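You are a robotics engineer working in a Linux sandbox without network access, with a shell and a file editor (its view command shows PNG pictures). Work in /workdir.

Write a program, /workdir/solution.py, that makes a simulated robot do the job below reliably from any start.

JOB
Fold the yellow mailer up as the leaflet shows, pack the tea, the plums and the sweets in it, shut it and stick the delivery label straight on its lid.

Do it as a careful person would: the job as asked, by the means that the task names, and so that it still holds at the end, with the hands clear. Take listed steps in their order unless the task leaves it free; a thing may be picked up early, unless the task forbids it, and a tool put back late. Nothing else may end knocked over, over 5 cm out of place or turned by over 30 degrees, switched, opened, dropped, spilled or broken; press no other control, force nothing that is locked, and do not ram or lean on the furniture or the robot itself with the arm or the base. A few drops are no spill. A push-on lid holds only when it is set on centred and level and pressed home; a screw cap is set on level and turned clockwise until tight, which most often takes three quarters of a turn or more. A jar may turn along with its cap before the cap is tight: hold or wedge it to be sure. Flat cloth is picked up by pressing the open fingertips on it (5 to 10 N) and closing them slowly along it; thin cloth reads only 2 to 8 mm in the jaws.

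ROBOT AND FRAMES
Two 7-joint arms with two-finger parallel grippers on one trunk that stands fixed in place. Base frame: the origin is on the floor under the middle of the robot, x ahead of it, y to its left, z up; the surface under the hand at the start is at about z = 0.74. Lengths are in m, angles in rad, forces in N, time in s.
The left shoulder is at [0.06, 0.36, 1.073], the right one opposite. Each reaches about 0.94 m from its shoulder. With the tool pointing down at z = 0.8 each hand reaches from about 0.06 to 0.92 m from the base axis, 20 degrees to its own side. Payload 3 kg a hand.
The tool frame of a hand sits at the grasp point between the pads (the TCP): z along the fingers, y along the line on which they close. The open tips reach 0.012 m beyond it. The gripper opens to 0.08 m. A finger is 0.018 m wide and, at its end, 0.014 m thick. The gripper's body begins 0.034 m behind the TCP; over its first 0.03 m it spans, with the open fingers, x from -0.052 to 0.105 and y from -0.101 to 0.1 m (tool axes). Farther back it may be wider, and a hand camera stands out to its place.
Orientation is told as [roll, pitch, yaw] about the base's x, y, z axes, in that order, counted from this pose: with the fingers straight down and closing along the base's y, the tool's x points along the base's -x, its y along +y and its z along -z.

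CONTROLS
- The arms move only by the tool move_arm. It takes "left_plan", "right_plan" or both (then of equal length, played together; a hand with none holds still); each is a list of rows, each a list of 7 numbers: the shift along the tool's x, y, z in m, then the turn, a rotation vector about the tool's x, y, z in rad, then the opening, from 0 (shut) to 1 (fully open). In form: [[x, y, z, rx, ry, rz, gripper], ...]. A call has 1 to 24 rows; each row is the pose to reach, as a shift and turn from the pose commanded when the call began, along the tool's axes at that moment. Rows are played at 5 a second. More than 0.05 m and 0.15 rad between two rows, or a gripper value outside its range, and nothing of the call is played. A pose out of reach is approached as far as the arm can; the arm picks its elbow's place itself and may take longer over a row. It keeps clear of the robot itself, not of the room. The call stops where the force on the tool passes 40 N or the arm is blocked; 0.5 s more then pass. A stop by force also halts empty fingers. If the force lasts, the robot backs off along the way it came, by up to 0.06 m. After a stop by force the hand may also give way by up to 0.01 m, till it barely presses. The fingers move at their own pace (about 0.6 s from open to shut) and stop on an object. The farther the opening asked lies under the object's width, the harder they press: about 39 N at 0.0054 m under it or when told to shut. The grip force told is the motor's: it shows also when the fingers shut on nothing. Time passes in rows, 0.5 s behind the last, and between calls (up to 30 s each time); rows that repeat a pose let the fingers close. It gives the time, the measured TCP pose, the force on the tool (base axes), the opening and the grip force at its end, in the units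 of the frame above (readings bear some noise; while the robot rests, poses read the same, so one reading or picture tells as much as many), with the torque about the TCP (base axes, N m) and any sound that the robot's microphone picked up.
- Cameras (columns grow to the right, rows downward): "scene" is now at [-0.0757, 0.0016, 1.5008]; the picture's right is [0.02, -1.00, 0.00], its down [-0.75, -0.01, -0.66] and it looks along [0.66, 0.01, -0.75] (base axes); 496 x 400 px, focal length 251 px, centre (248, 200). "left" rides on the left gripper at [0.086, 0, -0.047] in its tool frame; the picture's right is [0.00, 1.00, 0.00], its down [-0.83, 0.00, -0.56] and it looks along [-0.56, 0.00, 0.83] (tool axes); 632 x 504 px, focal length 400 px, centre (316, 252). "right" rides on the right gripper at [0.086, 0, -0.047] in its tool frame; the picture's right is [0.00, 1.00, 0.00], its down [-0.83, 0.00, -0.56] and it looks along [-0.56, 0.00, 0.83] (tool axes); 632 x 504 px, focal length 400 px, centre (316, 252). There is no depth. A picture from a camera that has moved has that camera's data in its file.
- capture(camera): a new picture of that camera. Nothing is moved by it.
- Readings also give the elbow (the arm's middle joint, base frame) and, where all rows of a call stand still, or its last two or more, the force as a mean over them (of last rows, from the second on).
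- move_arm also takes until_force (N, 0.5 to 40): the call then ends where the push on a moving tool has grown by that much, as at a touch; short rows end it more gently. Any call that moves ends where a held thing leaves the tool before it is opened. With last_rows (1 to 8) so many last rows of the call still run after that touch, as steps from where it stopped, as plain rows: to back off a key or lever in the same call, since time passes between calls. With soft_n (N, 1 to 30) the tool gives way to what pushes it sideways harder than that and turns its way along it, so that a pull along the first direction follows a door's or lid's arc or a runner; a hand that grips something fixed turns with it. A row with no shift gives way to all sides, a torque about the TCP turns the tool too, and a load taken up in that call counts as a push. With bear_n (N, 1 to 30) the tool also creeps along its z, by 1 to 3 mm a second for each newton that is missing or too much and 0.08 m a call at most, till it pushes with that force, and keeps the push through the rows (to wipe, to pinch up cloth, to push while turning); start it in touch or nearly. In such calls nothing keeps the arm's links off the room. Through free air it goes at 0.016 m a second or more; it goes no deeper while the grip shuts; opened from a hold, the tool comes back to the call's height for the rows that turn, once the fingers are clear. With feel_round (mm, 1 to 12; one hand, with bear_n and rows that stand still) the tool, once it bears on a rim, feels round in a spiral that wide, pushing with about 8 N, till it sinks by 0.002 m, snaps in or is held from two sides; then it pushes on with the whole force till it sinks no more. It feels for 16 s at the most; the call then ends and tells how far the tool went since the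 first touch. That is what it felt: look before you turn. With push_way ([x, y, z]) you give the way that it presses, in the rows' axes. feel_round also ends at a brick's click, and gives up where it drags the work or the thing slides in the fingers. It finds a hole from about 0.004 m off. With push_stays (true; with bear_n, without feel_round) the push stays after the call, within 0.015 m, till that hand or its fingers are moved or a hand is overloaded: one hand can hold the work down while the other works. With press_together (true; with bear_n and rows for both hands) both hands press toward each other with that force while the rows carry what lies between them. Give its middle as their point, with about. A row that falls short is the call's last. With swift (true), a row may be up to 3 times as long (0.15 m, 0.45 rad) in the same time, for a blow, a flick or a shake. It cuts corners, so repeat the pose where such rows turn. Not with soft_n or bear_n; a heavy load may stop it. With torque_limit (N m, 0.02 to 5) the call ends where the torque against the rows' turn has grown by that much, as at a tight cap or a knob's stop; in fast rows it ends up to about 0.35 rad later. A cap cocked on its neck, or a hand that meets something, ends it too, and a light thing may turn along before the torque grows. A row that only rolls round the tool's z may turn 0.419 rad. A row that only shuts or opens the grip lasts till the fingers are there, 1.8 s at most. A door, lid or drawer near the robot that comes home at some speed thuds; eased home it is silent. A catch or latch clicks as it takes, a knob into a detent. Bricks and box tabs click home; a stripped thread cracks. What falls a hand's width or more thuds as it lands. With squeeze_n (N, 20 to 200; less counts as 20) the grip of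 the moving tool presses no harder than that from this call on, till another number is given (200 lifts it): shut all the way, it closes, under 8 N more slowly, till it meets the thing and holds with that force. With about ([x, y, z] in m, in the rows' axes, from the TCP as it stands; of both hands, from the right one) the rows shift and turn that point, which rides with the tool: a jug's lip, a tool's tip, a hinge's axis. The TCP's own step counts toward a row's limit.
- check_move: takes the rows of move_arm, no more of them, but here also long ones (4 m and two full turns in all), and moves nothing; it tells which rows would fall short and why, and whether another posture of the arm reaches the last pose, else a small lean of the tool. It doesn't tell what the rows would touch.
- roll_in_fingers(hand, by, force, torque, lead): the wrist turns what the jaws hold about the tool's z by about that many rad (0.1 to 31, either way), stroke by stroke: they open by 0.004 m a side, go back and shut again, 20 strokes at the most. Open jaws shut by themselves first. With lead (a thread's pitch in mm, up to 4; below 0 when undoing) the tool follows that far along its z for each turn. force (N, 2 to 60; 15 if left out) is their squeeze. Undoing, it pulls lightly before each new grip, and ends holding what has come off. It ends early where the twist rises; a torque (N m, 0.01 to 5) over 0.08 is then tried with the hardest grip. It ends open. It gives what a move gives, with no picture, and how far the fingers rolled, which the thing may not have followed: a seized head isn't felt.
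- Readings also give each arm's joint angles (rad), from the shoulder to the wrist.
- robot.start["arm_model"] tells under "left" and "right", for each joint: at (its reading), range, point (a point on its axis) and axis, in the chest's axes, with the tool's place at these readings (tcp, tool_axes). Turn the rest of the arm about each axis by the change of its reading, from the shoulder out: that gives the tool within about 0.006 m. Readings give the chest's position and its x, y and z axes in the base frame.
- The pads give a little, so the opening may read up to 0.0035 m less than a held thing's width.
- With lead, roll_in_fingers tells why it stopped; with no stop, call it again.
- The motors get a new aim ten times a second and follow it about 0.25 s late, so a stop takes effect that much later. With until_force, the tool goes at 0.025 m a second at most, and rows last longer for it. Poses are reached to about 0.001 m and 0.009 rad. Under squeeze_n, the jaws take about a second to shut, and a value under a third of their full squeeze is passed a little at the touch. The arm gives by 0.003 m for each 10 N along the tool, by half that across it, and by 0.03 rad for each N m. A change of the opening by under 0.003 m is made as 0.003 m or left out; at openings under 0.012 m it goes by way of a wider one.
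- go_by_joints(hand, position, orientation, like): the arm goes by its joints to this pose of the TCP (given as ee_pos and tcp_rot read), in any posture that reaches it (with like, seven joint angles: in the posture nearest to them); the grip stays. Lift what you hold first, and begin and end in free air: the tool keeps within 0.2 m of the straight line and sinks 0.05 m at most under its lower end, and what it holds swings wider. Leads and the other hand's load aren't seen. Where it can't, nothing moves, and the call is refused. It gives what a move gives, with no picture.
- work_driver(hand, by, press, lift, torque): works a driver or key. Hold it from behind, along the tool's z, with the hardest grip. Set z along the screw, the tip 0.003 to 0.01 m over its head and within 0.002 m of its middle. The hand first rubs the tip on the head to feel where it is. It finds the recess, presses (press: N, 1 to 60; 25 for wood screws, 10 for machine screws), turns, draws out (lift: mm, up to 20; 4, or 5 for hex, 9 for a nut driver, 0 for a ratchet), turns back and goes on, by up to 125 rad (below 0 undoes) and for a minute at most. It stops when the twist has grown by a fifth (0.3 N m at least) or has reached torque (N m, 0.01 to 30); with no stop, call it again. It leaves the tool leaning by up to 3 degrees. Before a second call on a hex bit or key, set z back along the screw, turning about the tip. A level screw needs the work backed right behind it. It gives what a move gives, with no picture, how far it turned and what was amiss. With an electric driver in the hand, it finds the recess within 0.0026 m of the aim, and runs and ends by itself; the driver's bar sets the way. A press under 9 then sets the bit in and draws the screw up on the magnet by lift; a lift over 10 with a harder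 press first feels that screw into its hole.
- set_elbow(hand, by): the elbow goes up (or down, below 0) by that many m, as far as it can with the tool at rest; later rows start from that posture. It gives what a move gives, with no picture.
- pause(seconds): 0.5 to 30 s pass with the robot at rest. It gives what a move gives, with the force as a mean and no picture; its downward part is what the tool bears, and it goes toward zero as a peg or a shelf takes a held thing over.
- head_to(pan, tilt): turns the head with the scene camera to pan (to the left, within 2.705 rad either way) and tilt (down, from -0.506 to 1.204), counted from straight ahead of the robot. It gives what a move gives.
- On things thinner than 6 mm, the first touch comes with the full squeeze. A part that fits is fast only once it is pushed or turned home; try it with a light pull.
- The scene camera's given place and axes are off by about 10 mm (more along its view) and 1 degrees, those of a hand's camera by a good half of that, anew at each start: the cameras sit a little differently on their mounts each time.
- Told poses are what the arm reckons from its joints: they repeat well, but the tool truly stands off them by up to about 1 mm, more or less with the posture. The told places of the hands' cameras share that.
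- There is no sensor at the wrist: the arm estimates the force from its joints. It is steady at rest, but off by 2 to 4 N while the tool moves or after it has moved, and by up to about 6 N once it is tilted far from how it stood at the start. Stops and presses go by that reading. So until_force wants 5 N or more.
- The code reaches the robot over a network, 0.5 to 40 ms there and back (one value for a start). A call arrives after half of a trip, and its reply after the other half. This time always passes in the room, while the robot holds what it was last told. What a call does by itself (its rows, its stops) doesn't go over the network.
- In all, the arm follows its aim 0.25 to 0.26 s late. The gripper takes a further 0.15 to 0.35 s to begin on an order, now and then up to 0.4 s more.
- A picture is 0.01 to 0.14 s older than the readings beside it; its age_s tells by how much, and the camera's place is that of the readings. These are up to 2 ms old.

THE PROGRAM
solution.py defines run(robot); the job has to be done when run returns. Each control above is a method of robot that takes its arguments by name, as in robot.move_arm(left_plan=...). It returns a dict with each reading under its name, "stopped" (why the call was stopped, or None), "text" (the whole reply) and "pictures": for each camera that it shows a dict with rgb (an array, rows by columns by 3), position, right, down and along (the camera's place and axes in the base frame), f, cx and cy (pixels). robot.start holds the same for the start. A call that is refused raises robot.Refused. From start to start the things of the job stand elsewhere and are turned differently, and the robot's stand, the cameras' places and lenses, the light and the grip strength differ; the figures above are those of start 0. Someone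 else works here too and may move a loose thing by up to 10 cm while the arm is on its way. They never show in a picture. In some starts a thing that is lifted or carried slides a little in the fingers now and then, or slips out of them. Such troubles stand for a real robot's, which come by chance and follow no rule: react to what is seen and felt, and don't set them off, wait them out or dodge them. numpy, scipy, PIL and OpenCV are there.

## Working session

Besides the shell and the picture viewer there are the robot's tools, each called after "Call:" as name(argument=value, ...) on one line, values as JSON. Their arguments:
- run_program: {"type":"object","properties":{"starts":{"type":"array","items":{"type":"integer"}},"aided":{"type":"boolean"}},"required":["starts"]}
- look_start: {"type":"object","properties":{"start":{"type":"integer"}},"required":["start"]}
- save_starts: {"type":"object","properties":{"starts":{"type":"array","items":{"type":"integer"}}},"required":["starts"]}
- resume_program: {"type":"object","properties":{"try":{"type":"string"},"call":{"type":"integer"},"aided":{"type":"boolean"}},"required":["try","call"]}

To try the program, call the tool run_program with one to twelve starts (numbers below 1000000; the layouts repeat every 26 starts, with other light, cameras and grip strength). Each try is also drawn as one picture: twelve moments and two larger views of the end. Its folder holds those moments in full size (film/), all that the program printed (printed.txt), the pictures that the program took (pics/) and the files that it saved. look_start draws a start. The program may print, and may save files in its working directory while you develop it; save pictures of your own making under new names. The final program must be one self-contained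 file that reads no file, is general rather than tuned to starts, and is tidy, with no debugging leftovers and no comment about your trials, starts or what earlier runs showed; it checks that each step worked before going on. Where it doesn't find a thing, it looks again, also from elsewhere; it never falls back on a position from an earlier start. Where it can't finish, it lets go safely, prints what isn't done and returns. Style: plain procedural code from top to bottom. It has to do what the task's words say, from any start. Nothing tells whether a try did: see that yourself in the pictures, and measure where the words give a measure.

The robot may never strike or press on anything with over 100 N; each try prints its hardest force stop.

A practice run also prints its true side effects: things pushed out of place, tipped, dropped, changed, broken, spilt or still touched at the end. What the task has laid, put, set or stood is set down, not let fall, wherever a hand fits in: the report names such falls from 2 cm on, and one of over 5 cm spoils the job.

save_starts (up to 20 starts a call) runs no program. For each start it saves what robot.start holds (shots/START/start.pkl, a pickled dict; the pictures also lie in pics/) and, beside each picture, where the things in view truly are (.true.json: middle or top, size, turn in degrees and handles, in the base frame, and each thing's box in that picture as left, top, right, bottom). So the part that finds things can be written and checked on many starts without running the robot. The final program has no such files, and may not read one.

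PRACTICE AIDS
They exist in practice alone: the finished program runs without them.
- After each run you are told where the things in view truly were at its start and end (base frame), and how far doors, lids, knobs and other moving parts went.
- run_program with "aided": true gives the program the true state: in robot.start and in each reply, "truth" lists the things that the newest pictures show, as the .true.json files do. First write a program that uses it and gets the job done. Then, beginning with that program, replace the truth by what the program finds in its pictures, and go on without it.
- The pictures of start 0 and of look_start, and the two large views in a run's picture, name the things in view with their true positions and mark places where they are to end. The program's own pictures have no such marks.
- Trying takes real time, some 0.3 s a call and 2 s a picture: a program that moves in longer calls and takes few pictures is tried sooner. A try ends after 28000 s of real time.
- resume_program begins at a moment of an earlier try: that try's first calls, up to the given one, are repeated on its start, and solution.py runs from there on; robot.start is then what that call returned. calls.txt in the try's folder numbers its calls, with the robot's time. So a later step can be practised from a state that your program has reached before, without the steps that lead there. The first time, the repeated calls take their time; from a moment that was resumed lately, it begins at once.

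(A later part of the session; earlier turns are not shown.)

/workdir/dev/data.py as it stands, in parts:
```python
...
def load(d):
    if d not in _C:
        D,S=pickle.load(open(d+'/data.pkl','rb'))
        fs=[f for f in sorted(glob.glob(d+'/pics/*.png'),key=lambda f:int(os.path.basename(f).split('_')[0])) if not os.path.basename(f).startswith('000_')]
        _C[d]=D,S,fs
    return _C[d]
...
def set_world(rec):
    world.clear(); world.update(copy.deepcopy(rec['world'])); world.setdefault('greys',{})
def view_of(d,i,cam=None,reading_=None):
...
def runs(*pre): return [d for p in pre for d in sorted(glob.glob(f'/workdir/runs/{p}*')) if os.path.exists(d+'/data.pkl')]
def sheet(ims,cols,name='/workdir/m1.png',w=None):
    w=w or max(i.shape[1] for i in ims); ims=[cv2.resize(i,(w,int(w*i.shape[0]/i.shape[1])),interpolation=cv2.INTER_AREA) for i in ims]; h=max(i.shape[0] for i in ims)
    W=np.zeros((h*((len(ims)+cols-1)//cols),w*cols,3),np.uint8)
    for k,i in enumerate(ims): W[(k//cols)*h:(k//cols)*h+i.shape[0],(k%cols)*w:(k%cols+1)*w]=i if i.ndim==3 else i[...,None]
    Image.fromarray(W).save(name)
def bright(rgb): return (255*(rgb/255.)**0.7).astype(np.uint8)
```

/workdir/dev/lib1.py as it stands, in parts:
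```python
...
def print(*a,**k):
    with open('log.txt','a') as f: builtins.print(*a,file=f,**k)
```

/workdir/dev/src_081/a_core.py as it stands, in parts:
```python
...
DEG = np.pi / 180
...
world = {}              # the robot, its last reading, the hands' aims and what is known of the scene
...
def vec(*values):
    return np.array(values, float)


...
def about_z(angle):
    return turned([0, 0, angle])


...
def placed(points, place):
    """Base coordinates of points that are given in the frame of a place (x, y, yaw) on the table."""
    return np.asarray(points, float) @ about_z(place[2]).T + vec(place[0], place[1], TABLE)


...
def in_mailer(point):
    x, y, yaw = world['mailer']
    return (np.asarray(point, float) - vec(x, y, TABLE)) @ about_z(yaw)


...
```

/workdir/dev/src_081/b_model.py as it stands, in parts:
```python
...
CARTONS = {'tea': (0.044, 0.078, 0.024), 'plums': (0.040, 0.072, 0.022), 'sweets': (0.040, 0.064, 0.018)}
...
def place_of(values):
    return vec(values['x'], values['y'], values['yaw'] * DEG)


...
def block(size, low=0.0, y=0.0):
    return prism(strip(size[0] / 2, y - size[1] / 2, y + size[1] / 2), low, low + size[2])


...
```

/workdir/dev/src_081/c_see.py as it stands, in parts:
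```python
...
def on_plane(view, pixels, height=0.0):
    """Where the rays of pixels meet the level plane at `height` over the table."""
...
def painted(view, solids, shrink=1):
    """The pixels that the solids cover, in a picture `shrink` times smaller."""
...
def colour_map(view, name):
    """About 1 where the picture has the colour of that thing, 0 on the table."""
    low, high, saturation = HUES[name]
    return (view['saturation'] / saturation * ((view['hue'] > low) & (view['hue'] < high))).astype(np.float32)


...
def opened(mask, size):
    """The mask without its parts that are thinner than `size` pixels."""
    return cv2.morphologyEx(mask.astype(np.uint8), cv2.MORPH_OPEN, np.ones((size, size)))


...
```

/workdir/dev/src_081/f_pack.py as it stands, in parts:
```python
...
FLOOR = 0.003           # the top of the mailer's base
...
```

```bash
cd /workdir; cat dev/src/b_model.py; cat dev/src/c_see.py
```

```text
# ---------------------------------------------------------------- the things
# The mailer's frame: origin under the middle of its base, x along its length to the right, y toward the lid.
# A panel is (parent, a point on its crease, the way it extends, outline on the flat blank).

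HALF_CARD = 0.0015
CARTONS = {'tea': (0.044, 0.078, 0.024), 'plums': (0.040, 0.072, 0.022), 'sweets': (0.040, 0.064, 0.018)}
LABEL = (0.06, 0.08, 0.0005)
FEEDER = (0.12, 0.118, 0.075)
FEEDER_BEHIND = 0.043   # from the middle of the label to that of its feeder
LID_TOP = 0.063


def strip(half_width, y0, y1):
    return [(-half_width, y0), (half_width, y0), (half_width, y1), (-half_width, y1)]


def mailer_panels():
    """The panels of the blank by name; those of a side go by (name, side)."""
    corner = [(0.0605 + 0.022 * np.cos(a), 0.263 + 0.022 * np.sin(a)) for a in np.linspace(0, np.pi / 2, 4)]
    tuck = [(0.0825, 0.230)] + corner
    ear = [(0.095, 0.061), (0.144, 0.061), (0.1475, 0.065), (0.1475, 0.1005), (0.1235, 0.1145), (0.095, 0.1165)]
    wing = [(0.0875, 0.121), (0.0985, 0.123), (0.1095, 0.130), (0.1215, 0.143), (0.139, 0.169),
            (0.139, 0.206), (0.0875, 0.224)]
    panels = {
        'base': (None, (0, 0), (0, 0), strip(0.098, -0.058, 0.058)),
        'front': ('base', (0, -0.058), (0, -1), strip(0.095, -0.119, -0.058)),
        'back': ('base', (0, 0.058), (0, 1), strip(0.095, 0.058, 0.118)),
        'lid': ('back', (0, 0.118), (0, 1), strip(0.0875, 0.118, 0.230)),
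        'tuck': ('lid', (0, 0.230), (0, 1), tuck + [(-x, y) for x, y in tuck[::-1]]),
    }
    for side in HAND:
        for name, parent, crease, outline in [
                ('front ear', 'front', 0.095, [(x, -y) for x, y in ear]),
                ('back ear', 'back', 0.095, ear),
                ('wing', 'lid', 0.0875, wing),
                ('outer', 'base', 0.098, [(0.098, -0.059), (0.159, -0.059), (0.159, 0.059), (0.098, 0.059)]),
                ('top', ('outer', side), 0.159, [(0.159, -0.057), (0.166, -0.055), (0.166, 0.055), (0.159, 0.057)]),
                ('inner', ('top', side), 0.166, [(0.166, -0.055), (0.2245, -0.052), (0.2245, 0.052), (0.166, 0.055)])]:
            panels[name, side] = (parent, (side * crease, 0), (side, 0), [(side * x, y) for x, y in outline])
    return panels


PANELS = mailer_panels()


def prism(outline, low, high):
    """The corners of a solid with this outline."""
    return np.array([(x, y, z) for z in (low, high) for x, y in outline])


CARD = {name: prism(panel[3], 0, 2 * HALF_CARD) for name, panel in PANELS.items()}


def panel_places(angles):
    """For each panel the turn and shift that take it from the flat blank to its folded place.
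    By the angle 'rock' the whole mailer has tipped back about its back crease."""
    def about(crease, outward, angle):
        fold = turned(vec(outward[1], -outward[0], 0) * angle * DEG)
        hinge = vec(*crease, HALF_CARD)
        return fold, hinge - fold @ hinge

    places = {'base': about((0, 0.058), (0, -1), angles.get('rock', 0))}
    for name, (parent, crease, outward, _) in PANELS.items():
        if parent:
            (axes, shift), (fold, offset) = places[parent], about(crease, outward, angles.get(name, 0))
            places[name] = axes @ fold, shift + axes @ offset
    return places


def place_of(values):
    return vec(values['x'], values['y'], values['yaw'] * DEG)


def values_of(place):
    return {'x': place[0], 'y': place[1], 'yaw': place[2] / DEG}


def mailer_solids(values):
    return [placed(CARD[name] @ axes.T + shift, place_of(values)) for name, (axes, shift) in panel_places(values).items()]


def block(size, low=0.0, y=0.0):
    return prism(strip(size[0] / 2, y - size[1] / 2, y + size[1] / 2), low, low + size[2])


def finger_solids(side):
    position, axes, width = measured(side)
    finger = np.vstack([prism(strip(0.011, -0.005, 0.016), -0.008, 0.014), prism(strip(0.013, 0, 0.03), -0.04, -0.02)])
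    return [position + ((finger + vec(0, width / 2, 0)) * vec(1, sign, 1)) @ axes.T for sign in (1, -1)]


def arm_solids(side):
    """Rough solids round the hand, its camera, the wrist and the forearm."""
    position, axes, _ = measured(side)
    parts = [block((0.075, 0.21, 0.085), -0.115), block((0.11, 0.11, 0.2), -0.31),
             block((0.17, 0.04, 0.07), -0.1) + vec(0.025, 0, 0)]
    cube = block((0.15, 0.15, 0.15), -0.075)
    forearm = np.vstack([cube + position - 0.26 * axes[:, 2], cube + reading(side, 'elbow')])
    return [position + part @ axes.T for part in parts] + [forearm]
# ---------------------------------------------------------------- seeing
# A thing is a list of convex solids. Its place and its angles are found by fitting their outline to a colour map.

HUES = {'mailer': (32, 64, 0.62), 'sweets': (8, 33, 0.45), 'tea': (80, 190, 0.22), 'plums': (275, 350, 0.22)}
CAMERAS = ('scene', 'left', 'right')


def project(view, points, mount=None):
    """Pixels and depths of points. `mount` is how far the camera sits off its told place and axes."""
    mount = world['mounts'][view['camera']] if mount is None else mount
    local = ((points - view['position']) @ view['axes'] - mount[:3]) @ turned(mount[3:])
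    depth = np.maximum(local[..., 2], 0.005)
    return view['centre'] + view['f'] * local[..., :2] / depth[..., None], depth


def on_plane(view, pixels, height=0.0):
    """Where the rays of pixels meet the level plane at `height` over the table."""
    mount = world['mounts'][view['camera']]
    rays = np.concatenate([(pixels - view['centre']) / view['f'], np.ones_like(pixels[..., :1])], -1)
    rays = rays @ (view['axes'] @ turned(mount[3:])).T
    eye = view['position'] + view['axes'] @ mount[:3]
    return eye + rays * (TABLE + height - eye[2]) / np.minimum(rays[..., 2:], -0.01)


def sample(image, pixels):
    pixels = np.asarray(pixels, np.float32)
    return cv2.remap(image, pixels[..., 0], pixels[..., 1], cv2.INTER_LINEAR, borderMode=cv2.BORDER_REPLICATE)


def painted(view, solids, shrink=1):
    """The pixels that the solids cover, in a picture `shrink` times smaller."""
    mask = np.zeros([n // shrink for n in view['value'].shape], np.uint8)
    for solid in solids:
        pixels, depth = project(view, solid)
        if depth.min() > 0.01:
            cv2.fillConvexPoly(mask, cv2.convexHull((((pixels + 0.5) / shrink - 0.5) * 8).astype(np.int32)), 1, shift=3)
    return mask > 0


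def pixel_grid(view):
    rows, columns = view['value'].shape
    return np.dstack(np.meshgrid(np.arange(columns), np.arange(rows))).astype(float)


def make_view(camera, picture, arms):
    """A picture with the pixels that show the table and those that an arm hides.
    Its colours are balanced on the grey of the table in that camera's first picture."""
    rgb = picture['rgb'].astype(np.float32)
    view = {'camera': camera, 'position': np.array(picture['position']), 'f': picture['f'],
            'axes': np.array([picture['right'], picture['down'], picture['along']]).T,
            'centre': vec(picture['cx'], picture['cy']) - 0.5, 'value': rgb.max(2)}
    view['hidden'] = painted(view, arms)
    ground = on_plane(view, pixel_grid(view))
    view['table'] = (abs(ground[..., 0] - world['edge'] - 0.25) < 0.25) & (abs(ground[..., 1]) < 0.57)
    usable = view['table'] & ~view['hidden']
    if camera not in world['greys']:
        seen = cv2.blur(rgb, (5, 5))[usable][::7]
        blue = seen[:, 2] / (seen.sum(1) + 1)
        world['greys'][camera] = np.median(seen[blue > np.percentile(blue, 90) - 0.05], 0)
    grey = world['greys'][camera]
    hue, saturation, value = cv2.split(cv2.cvtColor(cv2.GaussianBlur(rgb * (grey.mean() / grey), (0, 0), 0.6), cv2.COLOR_RGB2HSV))
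    plain = value[usable & (saturation < 0.15)]
    light = np.median(plain) if len(plain) > 5000 else grey.mean()
    view.update(hue=hue, saturation=saturation * value / (value + 8), value=value / light)
    return view


def take_view(camera):
    picture = world['robot'].capture(camera=camera)['pictures'][camera]
    arms = [solid for side in HAND for solid in finger_solids(side) + arm_solids(side) * (HAND[side] != camera)]
    return make_view(camera, picture, arms)


def colour_map(view, name):
    """About 1 where the picture has the colour of that thing, 0 on the table."""
    low, high, saturation = HUES[name]
    return (view['saturation'] / saturation * ((view['hue'] > low) & (view['hue'] < high))).astype(np.float32)


def seam_map(view):
    """How sharply the brightness changes; the cut edges of the card show in it as lines."""
    sharpness = cv2.morphologyEx(np.log(view['value'] + 0.1), cv2.MORPH_GRADIENT, np.ones((3, 3)))
    return cv2.GaussianBlur(np.minimum(sharpness, 0.4), (0, 0), 1.5) * ~view['hidden']


def outline_samples(view, solids, mount):
    """Points along the common outline of the solids: the two corners each lies between, its part of the way, its normal."""
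    corners = np.vstack(solids)
    pixels, depth = project(view, corners, mount)
    hulls, pairs, parts = [], [], []
    for first, solid in zip(np.cumsum([0] + [len(s) for s in solids]), solids):
        if depth[first:first + len(solid)].min() < 0.02:
            continue
        hull = first + cv2.convexHull(pixels[first:first + len(solid)].astype(np.float32), returnPoints=False).ravel()
        hulls.append(hull)
        for a, b in zip(hull, np.roll(hull, -1)):
            count = int(np.linalg.norm(corners[a] - corners[b]) / 0.005) * (np.linalg.norm(pixels[a] - pixels[b]) > 2)
            pairs += [(a, b)] * count
            parts += list((np.arange(count) + 0.5) / max(count, 1))
    pairs, parts = np.array(pairs, int).reshape(-1, 2), np.array(parts)[:, None]

    def normals_of(a, b):
        along = pixels[b] - pixels[a]
        return along[:, ::-1] * vec(1, -1) / (np.linalg.norm(along, axis=1, keepdims=True) + 1e-9)

    normals = normals_of(*pairs.T)
    spots = project(view, corners[pairs[:, 0]] * (1 - parts) + corners[pairs[:, 1]] * parts, mount)[0]
    keep = ((spots > 4) & (spots < vec(*view['value'].shape[::-1]) - 5)).all(1)
    for hull in hulls:
        sides = normals_of(hull, np.roll(hull, -1))
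        for out in (0.3, 3.5):
            keep &= ((spots + out * normals) @ sides.T - (pixels[hull] * sides).sum(1)).max(1) > 0
    keep[keep] = ~view['hidden'][spots[keep, 1].astype(int), spots[keep, 0].astype(int)]
    return pairs[keep], parts[keep], normals[keep]


def find_edges(colour, spots, normals, reach):
    """How far out along each normal, within `reach` pixels, the colour ends; NaN where it doesn't."""
    taps = np.linspace(-1, 1, 33) * reach[:, None]
    profile = sample(colour, spots[:, None] + taps[..., None] * normals[:, None])
    high, low = profile.max(1, keepdims=True), profile.min(1, keepdims=True)
    profile = profile - (np.minimum(high, 1.2) + low) / 2
    ends = (profile[:, :-1] > 0) & (profile[:, 1:] <= 0) & (high - low > 0.45)
    crossing = taps[:, :-1] + np.diff(taps) * profile[:, :-1] / np.maximum(-np.diff(profile), 1e-6)
    crossing = np.where(ends, crossing, np.inf)
    best = crossing[np.arange(len(spots)), abs(crossing).argmin(1)]
    return np.where(np.isfinite(best), best, np.nan)


def fit_outline(views, colours, build, guess, spread, reaches=(0.012, 0.007, 0.004, 0.003, 0.003)):
    """Refines the values named in `spread`, which tells how far each may be off its guess.
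    Returns the values and, for each view, how many points of the outline were in sight and how many of them fit."""
    names, prior = list(spread), np.array(list(spread.values()))

    def values_at(change):
        return {**guess, **{name: guess.get(name, 0) + step for name, step in zip(names, change * prior)}}

    def mount_of(values, view):
        return world['mounts'][view['camera']] + [values.get((view['camera'], i), 0) for i in range(6)]

    def spots_of(values, samples):
        corners = np.vstack(build(values))
        return [project(view, corners[pairs[:, 0]] * (1 - parts) + corners[pairs[:, 1]] * parts, mount_of(values, view))
                for view, (pairs, parts, _) in zip(views, samples)]

    def outward(values, samples):
        return np.concatenate([(spots * s[2]).sum(1) for (spots, _), s in zip(spots_of(values, samples), samples)])

    change, counts = np.zeros(len(names)), []
    for reach in reaches:
        values = values_at(change)
        samples = [outline_samples(view, build(values), mount_of(values, view)) for view in views]
        gaps, noise = [], []
        for view, colour, (spots, depth), (_, _, normals) in zip(views, colours, spots_of(values, samples), samples):
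            gaps.append(find_edges(colour, spots, normals, reach * view['f'] / depth + 2) if len(spots) else depth)
            noise.append(np.hypot(0.5, 0.0006 * view['f'] / depth))
        counts = [(len(g), int((abs(g) < 2.5 * n).sum())) for g, n in zip(gaps, noise)]
        gaps, noise = np.concatenate(gaps), np.concatenate(noise)
        found, now = np.isfinite(gaps), outward(values, samples)
        slopes = np.array([outward(values_at(change + 0.01 * step), samples) - now for step in np.eye(len(names))]).T / 0.01
        slopes, gaps = (slopes / noise[:, None])[found], (gaps / noise)[found]
        step = np.zeros(len(names))
        for _ in range(6):
            weighted = slopes.T * 0.3 / (1 + ((gaps - slopes @ step) / (reach * 400)) ** 2)
            step = np.linalg.solve(weighted @ slopes + np.eye(len(names)), weighted @ gaps - change)
        change += step
    return values_at(change), np.array(counts)


def area_score(views, colours, build, centre):
    """Makes a function that tells how much of the colour, in square cm, a thing covers, less how much of other colours."""
    gains = []
    for view, colour in zip(views, colours):
        shrink = 2 if view['camera'] == 'scene' else 4
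        gain = np.where(colour > 0.5, np.where(view['table'], 1, 0.3 * (view['saturation'] < 0.85)), -1) * ~view['hidden']
        gain = cv2.resize(gain.astype(np.float32), [n // shrink for n in gain.shape[::-1]], interpolation=cv2.INTER_AREA)
        gains.append((view, shrink, gain * (100 * shrink * np.linalg.norm(view['position'] - centre) / view['f']) ** 2))

    def score(values):
        solids = build(values)
        return sum(gain[painted(view, solids, shrink)].sum() for view, shrink, gain in gains)

    return score


def climb(score, values, steps, rounds=3):
    """Changes one value at a time for as long as the score grows, in ever smaller steps."""
    best = score(values)
    for scale in 0.5 ** np.arange(rounds):
        for _ in range(12):
            before = best
            for name, step in steps.items():
                for sign in (1, -1):
                    trial = {**values, name: values[name] + sign * step * scale}
                    gain = score(trial)
                    if gain > best + 0.2:
                        values, best = trial, gain
                        break
            if best == before:
                break
    return values, best


def opened(mask, size):
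    """The mask without its parts that are thinner than `size` pixels."""
    return cv2.morphologyEx(mask.astype(np.uint8), cv2.MORPH_OPEN, np.ones((size, size)))


def blobs(mask, least):
    """The pixels of the mask's blobs of at least that size, the largest first."""
    count, labels, stats, _ = cv2.connectedComponentsWithStats(mask.astype(np.uint8))
    order = [i for i in 1 + np.argsort(-stats[1:, cv2.CC_STAT_AREA]) if stats[i, cv2.CC_STAT_AREA] >= least]
    return [np.argwhere(labels == i)[:, ::-1].astype(float) for i in order[:10]]


def from_above(view, image, xs, ys):
    """The picture laid out on the table, with x down its rows and y along its columns."""
    x, y = np.meshgrid(xs, ys, indexing='ij')
    return sample(image.astype(np.float32), project(view, np.dstack([x, y, np.full_like(x, TABLE)]))[0])
```

```bash
cd /workdir; cat dev/data.py; cat dev/sub.py; cat dev/all.sh; cat dev/brief.sh; cat dev/strip.py
```

```text
# offline access to recorded runs: exec this file; load(dir) -> DATA; views_of(dir, rec)
import glob,pickle,json,time,sys,os,numpy as np
from PIL import Image
for f in sorted(glob.glob('/workdir/dev/src/*.py')): exec(compile(open(f).read(),f,'exec'))
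log=lambda *a: None
_C={}
def load(d):
    if d not in _C:
        D,S=pickle.load(open(d+'/data.pkl','rb'))
        fs=[f for f in sorted(glob.glob(d+'/pics/*.png'),key=lambda f:int(os.path.basename(f).split('_')[0])) if not os.path.basename(f).startswith('000_')]
        _C[d]=D,S,fs
    return _C[d]
def picture_of(f):
    j=json.load(open(f[:-4]+'.json')); j['rgb']=np.array(Image.open(f).convert('RGB')); return j
def set_world(rec):
    world.clear(); world.update(copy.deepcopy(rec['world'])); world.setdefault('greys',{})
def view_of(d,i,cam=None,reading_=None):
    D,S,fs=load(d)
    cam=cam or S[i]['camera']; assert cam in fs[i],(cam,fs[i])
    world['reading']=reading_ or S[i]['reading']
    pic=picture_of(fs[i])
    class R:
        def capture(s,camera): return {'pictures':{camera:pic}}
    world['robot']=R()
    v=take_view(cam); v['rgb']=pic['rgb']; v['file']=fs[i]; return v
def views_of(d,rec):
    set_world(rec); return [view_of(d,i) for i in rec['shots']]
def true_values(rec):
    T=rec['true']; t=T['yellow mailer']
    true={k:T[k]['now'] for k in rec['world']['folds'] if k in T and 'now' in T[k]}
    true['rock']=t['tilt'] if t['tilt']>3 else 0
    back=0.058*(1-np.cos(true['rock']*DEG))*way(t['yaw']+90)
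    true.update(x=t['centre'][0]-back[0],y=t['centre'][1]-back[1],yaw=t['yaw']); return true
def runs(*pre): return [d for p in pre for d in sorted(glob.glob(f'/workdir/runs/{p}*')) if os.path.exists(d+'/data.pkl')]
def sheet(ims,cols,name='/workdir/m1.png',w=None):
    w=w or max(i.shape[1] for i in ims); ims=[cv2.resize(i,(w,int(w*i.shape[0]/i.shape[1])),interpolation=cv2.INTER_AREA) for i in ims]; h=max(i.shape[0] for i in ims)
    W=np.zeros((h*((len(ims)+cols-1)//cols),w*cols,3),np.uint8)
    for k,i in enumerate(ims): W[(k//cols)*h:(k//cols)*h+i.shape[0],(k%cols)*w:(k%cols+1)*w]=i if i.ndim==3 else i[...,None]
    Image.fromarray(W).save(name)
def bright(rgb): return (255*(rgb/255.)**0.7).astype(np.uint8)
def sub(f,a,b,n=1):
    p='/workdir/dev/src/'+f; s=open(p).read(); assert s.count(a)>=1,(f,a)
    if n==1: assert s.count(a)==1,(f,a,s.count(a))
    open(p,'w').write(s.replace(a,b))
def between(f,a,b,new):
    p='/workdir/dev/src/'+f; s=open(p).read(); i=s.index(a); j=s.index(b,i) if b else len(s)
    open(p,'w').write(s[:i]+new+s[j:])
#!/bin/bash
# mock + differential IK for the given layouts
cd /workdir; a=("$@"); h=$(( (${#a[@]}+1)/2 ))
(python3 dev/mock.py ${a[@]:0:$h} 2>&1 | grep -E "Not done|Error|error") & (python3 dev/mock.py ${a[@]:$h} 2>&1 | grep -E "Not done|Error|error"); wait
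python3 dev/dik.py "$@" | sed -E 's/[LR]:(park|take_label|let_all_go|draw_back|survey)\([^)]*\) ?//g; s/[LR]:[a-z_]*\(J[1-4] -?0\.0[0-9] [^)]*\) ?//g'
#!/bin/bash
# brief summary of the last (or given) run
cd /workdir; n=${1:-$(ls runs | cut -d_ -f1 | sort -n | tail -1)}
for d in runs/${n}_*; do echo "== $d $(grep -m1 '^plan' $d/log.txt | tr -s ' ' | cut -c5-)"; grep -E "FAILED|TEXT|REFUSED|STOP|Error|label seen|tray .*sweets" $d/log.txt | grep -v "left the tool" | cut -c1-${W:-150} | head -${N:-8}; grep DONE $d/log.txt | tail -1; done
# builds the final solution.py from dev/src, without the dev harness
import glob,re,ast,sys
src=''.join(open(f).read() for f in sorted(glob.glob('/workdir/dev/src/[a-y]*_*.py')))
lines=[l for l in src.split('\n') if not re.match(r'\s*(note\(|log\(|dev_\w+\(|values = dev_look\()',l)]
out='\n'.join(lines).rstrip()+'\n'
ast.parse(out)
open(sys.argv[1] if len(sys.argv)>1 else '/workdir/solution.py','w').write(out)
print(len(out.split('\n')),'lines')
```

```bash
cd /workdir; cat dev/mock.py; cat dev/src/h_label.py
```

```text
# kinematic mock: catches exceptions, records poses; python3 dev/mock.py LAYOUT...
import glob,pickle,json,time,sys,os,numpy as np
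os.makedirs('/tmp/mock',exist_ok=True); os.chdir('/tmp/mock')
for f in sorted(glob.glob('/workdir/dev/src/*.py')): exec(compile(open(f).read(),f,'exec'))
L=json.load(open('/workdir/dev/layouts.json'))
import inspect
log=lambda *a: VERB and print(*a)
record=lambda *a,**k: None
VERB=int(os.environ.get('V',0))
S={}; POSES=[]
class Mock:
    class Refused(Exception): pass
    def __init__(s,n):
        s.start=pickle.load(open(f'/workdir/shots/{n}/start.pkl','rb')); s.r={k:v for k,v in s.start.items() if k not in('pictures','truth')}
        world['reading']=s.r; s.pose={side:measured(side) for side in HAND}; s.t=0; s.held=0
    def reply(s,**k):
        for side,(p,R,w) in s.pose.items():
            h=HAND[side]; s.r[h+'_ee_pos']=list(p); s.r[h+'_tcp_rot']=list(Rotation.from_matrix(R@TOOL_DOWN).as_euler('xyz')); s.r[h+'_opening']=max(w,S['held'] if side<0 and S['held'] else 0.0027)
            s.r[h+'_elbow']=[0.1,-0.36*side,1.39]
        return {**s.r,'t':s.t,'stopped':None,'text':'',**k}
    def rec(s,fast,kind='row'):
        st=[f.function for f in inspect.stack(0) if f.filename.startswith('/workdir/dev/src') and f.function not in('g','move','move_both','attempt','run','feel','set_width','<dictcomp>')]
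        for q in fast: POSES.append(dict(q,stack=st,mailer=S['m'].copy(),folds=dict(S['folds']),kind=kind))
    def move_arm(s,**k):
        st=dict(s.pose); plans={side:k[h+'_plan'] for side,h in HAND.items() if h+'_plan' in k}; out=[]
        n=len(next(iter(plans.values()))); assert 1<=n<=24
        for i in range(n):
            for side,pl in plans.items():
                r=np.array(pl[i]); p=(st[side][0]+st[side][1]@r[:3],st[side][1]@turned(r[3:6]),r[6]*FULL); o=s.pose[side]
                assert np.linalg.norm(p[0]-o[0])<=0.05 and np.linalg.norm(turn_of(p[1]@o[1].T))<=0.15
                s.pose[side]=p
            out.append(dict(pose=dict(s.pose),moving=list(plans)))
        s.rec(out); s.t+=n*0.2+0.5
        seat='seat_tabs' in POSES[-1]['stack']
        touch='until_force' in k and not {'spread_cartons','pick_carton','roll_side_wall'}&set(POSES[-1]['stack'])
        return s.reply(stopped='touch' if touch else None,heard='click' if seat else '')
    def go_by_joints(s,hand,position,orientation,like):
        side=1 if hand=='right' else -1; s.pose[side]=(np.array(position),Rotation.from_euler('xyz',orientation).as_matrix()@TOOL_DOWN,s.pose[side][2]); s.t+=3
        s.rec([dict(pose=dict(s.pose),moving=[side],like=like)],'joints'); return s.reply()
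    def pause(s,seconds): s.t+=seconds; return s.reply()
    def head_to(s,**k): return s.reply()
    def check_move(s,**k): return {'text':'every row is in reach'}
    def capture(s,camera):
        S['pics']+=1
        pic=dict(s.start['pictures'][camera])
        if camera!='scene':
            p,R,_=s.pose[1 if camera=='right' else -1]
            pic.update(position=p+R@[0.086,0,-0.047],right=R@[0,1,0],down=R@unit([-0.83,0,-0.56]),along=R@unit([-0.56,0,0.83]))
        v={'camera':camera,'position':np.array(pic['position']),'f':pic['f'],'axes':np.array([pic['right'],pic['down'],pic['along']]).T,'centre':vec(pic['cx'],pic['cy'])-0.5,'value':np.zeros(pic['rgb'].shape[:2])}
        keep=world['mounts']; world['mounts']={camera:np.zeros(6)}
        g=on_plane(v,pixel_grid(v)); im=np.zeros(pic['rgb'].shape,np.uint8); im[:]=(110,85,20); l=S['l']
        im[(g[...,0]>l['edge'])&(g[...,0]<l['edge']+0.8)&(abs(g[...,1])<0.73)]=120
        lf=l['leaf'] or [l['edge']+0.62,l['m'][1]*0.7,-90]; lab=vec(*l['label'][:2],l['label'][2]*DEG)
        things=[([placed([(x,y,z) for x in(-.21,.21) for y,z in((-0.04,0),(0.04,0.265))],vec(*lf[:2],lf[2]*DEG))],(190,190,190)),([placed(block(FEEDER,0,FEEDER_BEHIND),lab)],(35,37,42)),
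                ([placed(block(LABEL,0.075),lab)],(200,200,200)),(mailer_solids({**S['folds'],**values_of(S['m'])}),(170,125,15))]
        things+=[([placed(block(CARTONS[n]),S['c'][n])],c) for n,c in(('tea',(10,90,55)),('plums',(90,20,80)),('sweets',(190,90,30)))]
        for so,c in things:
            m=painted(v,so); im[m]=c
            if c==(190,190,190): m[:,np.arange(m.shape[1])%6>0]=False; im[m]=110
        world['mounts']=keep
        return s.reply(pictures={camera:{**pic,'rgb':im}})
def after(name,fn):
    f=globals()[name]
    def wrapped(*a,**k):
        r=f(*a,**k); fn(*a); return r
    globals()[name]=wrapped
def before(name,fn):
    f=globals()[name]
    def wrapped(*a,**k):
        fn(*a); return f(*a,**k)
    globals()[name]=wrapped
F=lambda **k: S['folds'].update(k)
before('drag_mailer',lambda g:(S.update(m=g.copy()),S.update(drags=S['drags']+1)))
after('lift_front_edge',lambda side,x,c,*a: F(back=20) if c>0 else F(front=74))
before('look',lambda *p:S.update(m=world['mailer'].copy()) if 'slide_mailer' in [f.function for f in inspect.stack(0)] else None)
after('sweep_wing',lambda *a:F(back=72))
is_packed=lambda n:True
after('fold_ear',lambda side,end,r:S['folds'].update({(('back ear' if end>0 else 'front ear'),side):82,'back':63,'front':63}))
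after('raise_side_wall',lambda side,f:S['folds'].update({('outer',side):41,('inner',side):46,'front':max(72,S['folds']['front'])}))
after('roll_side_wall',lambda side:S['folds'].update(dict.fromkeys(['front','back',('outer',side),('inner',side),('top',side),('front ear',side),('back ear',side)],89)))
after('take_label',lambda:None)
before('draw_walls_upright',lambda side:F(front=89,back=88))
is_on_feeder=lambda:False
label_on_lid=lambda:(vec(0.02,0,0),0)
before('pick_carton',lambda n:S.update(held=CARTONS[n][0]))
after('set_aside',lambda n,*a:(S['c'].update({n:world['cartons'][n]}),S.update(held=0,aside=S['aside']+[n])))
def packed(*p):
    if np.linalg.norm(in_mailer(p[-1][0])[:2])<0.06:
        n=[k for k in CARTONS if abs(BERTHS[k]-in_mailer(p[-1][0])[0])<0.002][0]; S['c'][n]=vec(*in_base((BERTHS[n],0,0))[:2],S['m'][2]); S['held']=0
after('carry',packed)
before('look',lambda *p:[S['folds'].update({k:92}) for k in p if k[0]=='wing'])
before('look',lambda *p:F(tuck=42) if p==('lid','tuck') else None)
after('press_lid_home',lambda s:F(lid=91,tuck=90))
def dev_look(views,panels,values,fit):
    true={**S['folds'],**values_of(S['m'])}
    log('look',panels,round(fit,2),{nm(k):round(values[k]-true[k],3) for k in true if abs(values[k]-true[k])>(0.001 if k in('x','y') else 2)})
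    return {**values,**true}
def mock(n,last=None):
    l=L[str(n)]; POSES.clear(); P['last']=last
    S.update(l=l,m=vec(*l['m'][:2],l['m'][2]*DEG),folds=dict.fromkeys([*PANELS,'rock'],0.0),c={k:vec(*l[k][:2],l[k][2]*DEG) for k in CARTONS},held=0,pics=0,drags=0,aside=[])
    r=Mock(n); t0=time.time(); CALLS[0]=0; run(r)
    print(n,'t=%.0f calls=%d pics=%d drags=%d'%(r.t,CALLS[0],S['pics'],S['drags']),S['aside'],'hand',world['edge hand'],world['wing hand'],'E',np.round(world['edge place'][:2],2),'G',np.round(world['wing place']/[1,1,DEG],2),'W',np.round(world['work place']/[1,1,DEG],2),'%.0fs'%(time.time()-t0))
    pickle.dump(POSES,open(f'/tmp/mock/poses{n}.pkl','wb'))
if __name__=='__main__':
    for a in sys.argv[1:]: mock(int(a),os.environ.get('LAST'))
# ---------------------------------------------------------------- the label
# The right hand handles the label. Its y runs from the end that is pinched to the far end.

LABEL_SPOT = (0.02, 0, 0)       # where the leaflet shows it on the lid
LABEL_CREEP = 0.002             # it moves this far toward its far end while it is pinned


def label_pose(place, y, height, width=0.0, lean=35):
    """The hand leaning toward the near end of a label at `place`, with its tips `y` from the label's middle."""
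    return pose_at(1, (0, y, height), tool_axes(0, (0, -lean)), width, place=place)


def can_follow(path):
    text = world['robot'].check_move(right_plan=plan_rows(aim(1), path[::len(path) // 8 + 1] + path[-1:]))['text']
    log('posture', np.round(reading(1, 'joint angles'), 2), text[:90])
    return 'fall short' not in text


def prepare_for(path, *preferred):
    """Goes high over a path, in a posture from which the wrist can follow it."""
    for posture in [*preferred, *[POSTURES[1][:4] + [wrist, 0.6, -1.5 - 0.8 * wrist] for wrist in (0, -2.3, 2.3)]]:
        with suppress(Failed):
            swing(1, at_height(path[0], 0.28), posture)
            if can_follow(path):
                return
    raise Failed('the label is out of reach')


def picking_path(place, lean):
    """The front pad carries the free end of the label upward; then the rear finger draws near."""
    def under(angle, gap, width):
        edge = vec(0, -0.0133, FEEDER[2]) + 0.0267 * vec(0, *way(180 - angle))
        tip = edge + 0.014 * vec(0, *way(lean - 90)) - gap * vec(0, *way(lean))
        return pose_at(1, tip, tool_axes(0, (0, -lean)), width, (0, width / 2, TIP), place)

    wide, top = (0.014 * way(lean)[0] + 0.009) / way(lean)[1], 65 - lean
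    start = under(0, 0.007, wide)
    rising = [under(angle, np.interp(angle, [0, 8], [0.001, -0.0005]), wide) for angle in np.linspace(0, top, 11)]
    closing = [under(top, -0.0005, width) for width in np.arange(0.022, wide - 0.003, 0.0035)[::-1]]
    return [shifted(start, -0.04 * start[1][:, 2]), start, *rising, *closing]


def is_on_feeder():
    view = take_view('right')
    patch = painted(view, [placed(block((0.04, 0.04, 0), FEEDER[2], 0.015), world['label'])]) & ~view['hidden']
    log('   feeder', np.round(np.percentile(view['value'][patch], [25, 50, 75]), 2))
    return np.percentile(view['value'][patch], 75) > 0.8


def take_label():
    """Lifts the free end of the label, pinches it and peels the label off its feeder. The more the hand can lean, the better."""
    find_label()
    place = world['label']
    prepare_for(picking_path(place, 17), RIGHT_ELBOW_IN)
    lean = next((lean for lean in (35, 28, 22) if can_follow(picking_path(place, lean + 4))), 17)
    path = picking_path(place, lean)
    move(1, path[0])
    resync(1)
    move(1, path[1], step=0.004)
    move(1, *path[2:13], step=0.001, ease=False)
    note('label raised %d' % lean, 1)
    log('   joints', np.round(reading(1, 'joint angles'), 2), np.round(reading(1, 'elbow'), 2))
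    move(1, *path[12:], step=0.0007, ease=False)
    note('label lifted', 1)
    set_width(1, 0, squeeze_n=20)
    note('label pinched', 1)
    peeling = [label_pose(place, y, FEEDER[2] + z, lean=lean) for y, z in [(-0.013, 0.032), (-0.005, 0.05), (0.006, 0.068)]]
    move(1, *peeling, step=0.005, ease=False)
    move(1, label_pose(place, -0.02, 0.22, lean=17), step=0.03)
    note('label peeled', 1)
    check(not is_on_feeder(), 'the label stayed on its feeder')
    world['label taken'] = True


def laying_path(place):
    """The far end of the label meets the lid, and the rest is rolled down till only the pinched end stands up."""
    stages = [(0.005, 0.075, 35), (0.004, 0.054, 35), (-0.007, 0.044, 35), (-0.0145, 0.032, 35), (-0.018, 0.021, 35),
              (-0.017, 0.013, 25), (-0.015, 0.0095, 10), (-0.0135, 0.0085, -6)]
    return [label_pose(place, y, LID_TOP + z, lean=lean) for y, z, lean in stages]


def peel_finger_off(place):
    """The rear finger pins the label to the lid while the front one, which sticks to the glue, draws away."""
    def opening(width, height, lean):
        return pose_at(1, (0, -0.0133, LID_TOP + height), tool_axes(0, (0, lean)), width, (0, width / 2, TIP), place)

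    move(1, *[opening(width, 0.0095, 7) for width in (0.012, 0.018, 0.024, 0.03, 0.03)], ease=False)
    note('label opened', 1)
    check(feel(1, opening(0.03, 0.003, 24), force=8, step=0.0004), 'the label was not felt')
    position, axes, width = aim(1)
    note('label pinned', 1)
    widths = [*np.arange(width, FULL, 0.004), FULL, FULL]
    move(1, *[(position + axes[:, 1] * (wider - width) / 2, axes, wider) for wider in widths], ease=False)
    note('label peeled', 1)
    move(1, shifted(aim(1), UP * 0.03), step=0.008)
    note('label off', 1)


def lay_label():
    """Carries the label over the lid, square to the mailer, and lays it down."""
    place = vec(*in_base(vec(*LABEL_SPOT) - (0, LABEL_CREEP, 0))[:2], world['mailer'][2])
    path = laying_path(place)
    set_width(1, 0, squeeze_n=20)
    prepare_for(path)
    move(1, path[0], step=0.03)
    resync(1)
    note('label over', 1)
    move(1, *path[1:5], step=0.003, ease=False)
    note('label touching', 1)
    move(1, *path[5:], step=0.003, turn=0.08, ease=False)
    note('label down', 1)
    peel_finger_off(place)


def label_on_lid():
    """The middle of the label in the mailer's frame and its slant in degrees, or None if it is not on the lid."""
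    look()
    xs, ys = np.meshgrid(np.arange(-0.083, 0.083, 0.0005), np.arange(-0.051, 0.054, 0.0005))
    points = in_base(np.dstack([xs, ys, np.full_like(xs, LID_TOP)]))
    views = [take_view(camera) for camera in HAND.values()]
    paper = np.mean([sample(colour_map(view, 'mailer'), project(view, points)[0]) for view in views], 0) < 0.5
    for pixels in blobs(opened(paper, 21), 6000)[:1]:
        middle, size, angle = cv2.minAreaRect((vec(xs.min(), ys.min()) + pixels * 0.0005).astype(np.float32))
        log('   label seen', np.round(np.array(middle) * 1000, 1), np.round(np.array(size) * 1000, 1), round(angle, 1))
        return vec(*middle, 0), wrap(angle + 90 * (size[0] > size[1]), 180)
    return None


def smooth_label(middle):
    """Presses the label on along its length."""
    def over(y, height):
        return pose_at(1, middle + (0, y, LID_TOP + height), tool_axes(-90), 0.022)

    move(1, over(0.026, 0.04))
    for y in (0.026, 0, -0.026):
        move(1, over(y, 0.02), over(y, 0.008), step=0.012)
        check(feel(1, over(y, -0.012), force=9, step=0.001), 'the lid was not felt')
        note('label pressed', 1)
        wait(1)
        move(1, over(y, 0.02), step=0.012)


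def stick_label():
    """Takes the label, lays it on the lid, presses it on and sees that it lies straight."""
    if not world['label taken']:
        take_label()
    if not (world['failures'] and aim(1)[2] and label_on_lid()):
        lay_label()
        park(1)
    found = label_on_lid()
    check(found, 'the label is not on the lid')
    smooth_label(found[0])
    park(1)
    found = label_on_lid()
    note('label end')
    check(found and abs(found[1]) < 5, 'the label does not lie straight on the lid')
```

```bash
cd /workdir; cat > /tmp/t_tray.py <<'E'
exec(open('/workdir/dev/data.py').read())
ims=[]
for d in runs('078','079','080'):
    D,S,fs=load(d)
    got=[]
    for i,s in enumerate(S):
        if s['camera']!='left' or not s['truth']: continue
        recs=[r for r in D if r['call']<=s['call']]
        if not recs: continue
        set_world(recs[-1])
        if recs[-1]['kind']=='look': world['mailer']=place_of(recs[-1]['values'])
        p=in_mailer(s['reading']['left_ee_pos'])
        if np.linalg.norm(p-vec(0,-0.025,0.132))<0.006 and s['reading']['left_opening']>0.07: got.append((i,recs[-1]))
    if not got: continue
    for i,rec in got[-1:]:
        set_world(rec)
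        if rec['kind']=='look': world['mailer']=place_of(rec['values'])
        view=view_of(d,i)
        T={t['name']:t for t in S[i]['truth']}
        tm=T['yellow mailer']; 
        def true_in(n): return (vec(*T[n]['centre'])-vec(*tm['centre']))@about_z(tm['yaw']*DEG)
        inside = painted(view, [placed(block((0.18, 0.1, 0), 0.025), world['mailer'])]) & ~view['hidden']
        lit = view['value'] > 0.55 * np.median(view['value'][inside])
        out=[]; im=bright(view['rgb'])
        for name,size in CARTONS.items():
            m=opened((colour_map(view,name)>0.55)&lit&inside,3)
            px=np.argwhere(m)[:,::-1].astype(float)
            if len(px)<100 or name not in T: out.append(name+' -'); continue
            q=in_mailer(on_plane(view,px,FLOOR+size[2]))
            c=true_in(name); sg=np.sign(c[0]) if name!='sweets' else 1
            e=np.percentile(q[:,0]*sg,99)
            out.append(f"{name} share{m.sum()/inside.sum():.2f} edge{e*1000:.0f} err{(e-c[0]*sg-size[0]/2)*1000:+.1f} med{(np.median(q[:,0])-c[0])*1000:+.1f} y{(np.percentile(q[:,1],99)-c[1]-size[1]/2)*1000:+.0f}")
            cs,_=cv2.findContours(m,cv2.RETR_EXTERNAL,cv2.CHAIN_APPROX_NONE); cv2.drawContours(im,cs,-1,(0,255,255),1)
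        print(d[-11:],' | '.join(out)); ims.append(im[60:400])
sheet(ims[::2],3,'/tmp/tray.png')
E
python3 /tmp/t_tray.py
```

```text
078_start29 tea share0.15 edge69 err-1.5 med+1.5 y-4 | plums share0.11 edge72 err+0.2 med-0.8 y-4 | sweets share0.16 edge81 err+58.9 med+1.2 y-3
078_start30 tea share0.15 edge70 err-2.4 med+1.8 y-5 | plums share0.13 edge73 err-1.2 med-0.5 y-4 | sweets share0.18 edge82 err+60.1 med+2.9 y-5
078_start42 tea share0.15 edge71 err-2.3 med+2.2 y-5 | plums share0.12 edge69 err-0.3 med+0.2 y-3 | sweets share0.17 edge83 err+62.4 med+1.3 y-3
078_start44 tea share0.16 edge73 err-0.6 med-0.1 y-1 | plums share0.12 edge70 err-1.8 med-1.1 y-2 | sweets share0.18 edge82 err+60.3 med-0.1 y-2
078_start49 tea share0.15 edge71 err-1.1 med+0.8 y-2 | plums share0.12 edge74 err-1.2 med-0.4 y-2 | sweets share0.17 edge84 err+62.4 med+0.8 y-2
078_start50 tea share0.15 edge76 err-0.5 med-0.0 y-4 | plums share0.11 edge72 err-1.2 med-1.5 y-4 | sweets share0.17 edge81 err+60.1 med-0.6 y-5
079_start26 tea share0.15 edge71 err+0.2 med-0.7 y-4 | plums share0.11 edge68 err-2.7 med-2.1 y-2 | sweets share0.17 edge84 err+61.5 med-1.3 y-3
079_start28 tea share0.11 edge57 err-2.2 med+2.0 y-5 | plums - | sweets share0.01 edge91 err+433.3 med+334.6 y-87
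079_start31 tea share0.14 edge69 err-1.7 med+2.1 y-4 | plums share0.11 edge75 err-2.7 med-0.8 y-6 | sweets share0.18 edge82 err+60.5 med+0.6 y-5
079_start33 tea share0.15 edge76 err-0.5 med+0.7 y-3 | plums share0.11 edge70 err-1.5 med-1.5 y-3 | sweets share0.18 edge82 err+60.1 med-0.8 y-3
079_start34 tea share0.15 edge70 err-2.7 med+2.5 y-6 | plums share0.11 edge69 err-0.6 med+0.1 y-4 | sweets share0.18 edge80 err+60.0 med+3.1 y-5
079_start36 tea share0.15 edge72 err-2.6 med+1.6 y-5 | plums share0.11 edge69 err-0.7 med-0.1 y-6 | sweets share0.19 edge83 err+61.6 med+2.3 y-6
079_start37 tea share0.15 edge72 err-1.7 med+1.5 y-4 | plums share0.12 edge70 err-1.2 med-0.6 y-4 | sweets share0.17 edge82 err+61.0 med+0.0 y-4
079_start43 tea - | plums - | sweets share0.02 edge91 err+317.2 med+249.5 y-207
080_start26 tea share0.15 edge72 err-2.6 med+2.2 y-3 | plums share0.11 edge71 err-0.1 med+0.5 y-4 | sweets share0.17 edge84 err+63.8 med+0.9 y-4
080_start28 tea share0.14 edge70 err-1.9 med+1.5 y-3 | plums share0.11 edge69 err-2.4 med-2.0 y-4 | sweets share0.17 edge80 err+58.2 med+0.1 y-4
080_start38 tea share0.14 edge70 err-1.4 med+2.2 y-3 | plums share0.11 edge77 err+0.1 med-1.6 y-3 | sweets share0.18 edge86 err+64.6 med+1.0 y-4
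080_start40 tea share0.15 edge71 err-0.3 med+0.2 y-3 | plums share0.12 edge68 err-3.1 med-2.4 y-3 | sweets share0.18 edge83 err+60.5 med-0.3 y-4
080_start41 tea share0.13 edge72 err-2.3 med+3.6 y-4 | plums share0.11 edge73 err+0.8 med+0.1 y-4 | sweets share0.18 edge82 err+61.3 med+1.7 y-4
080_start43 tea share0.16 edge70 err-3.2 med+3.8 y-3 | plums share0.12 edge76 err+2.0 med+2.2 y-2 | sweets share0.18 edge84 err+62.7 med+3.6 y-2
080_start45 tea share0.15 edge72 err-3.5 med+2.9 y-3 | plums share0.12 edge73 err+0.6 med+1.1 y-2 | sweets share0.17 edge82 err+61.1 med+2.0 y-3
080_start47 tea share0.14 edge78 err-1.6 med+1.6 y-1 | plums share0.12 edge68 err-1.5 med-1.4 y-2 | sweets share0.16 edge82 err+60.6 med-0.3 y-4
080_start51 tea share0.15 edge70 err-2.3 med+2.4 y-2 | plums share0.12 edge70 err+0.7 med+1.4 y-3 | sweets share0.17 edge84 err+62.5 med+1.7 y-2
```

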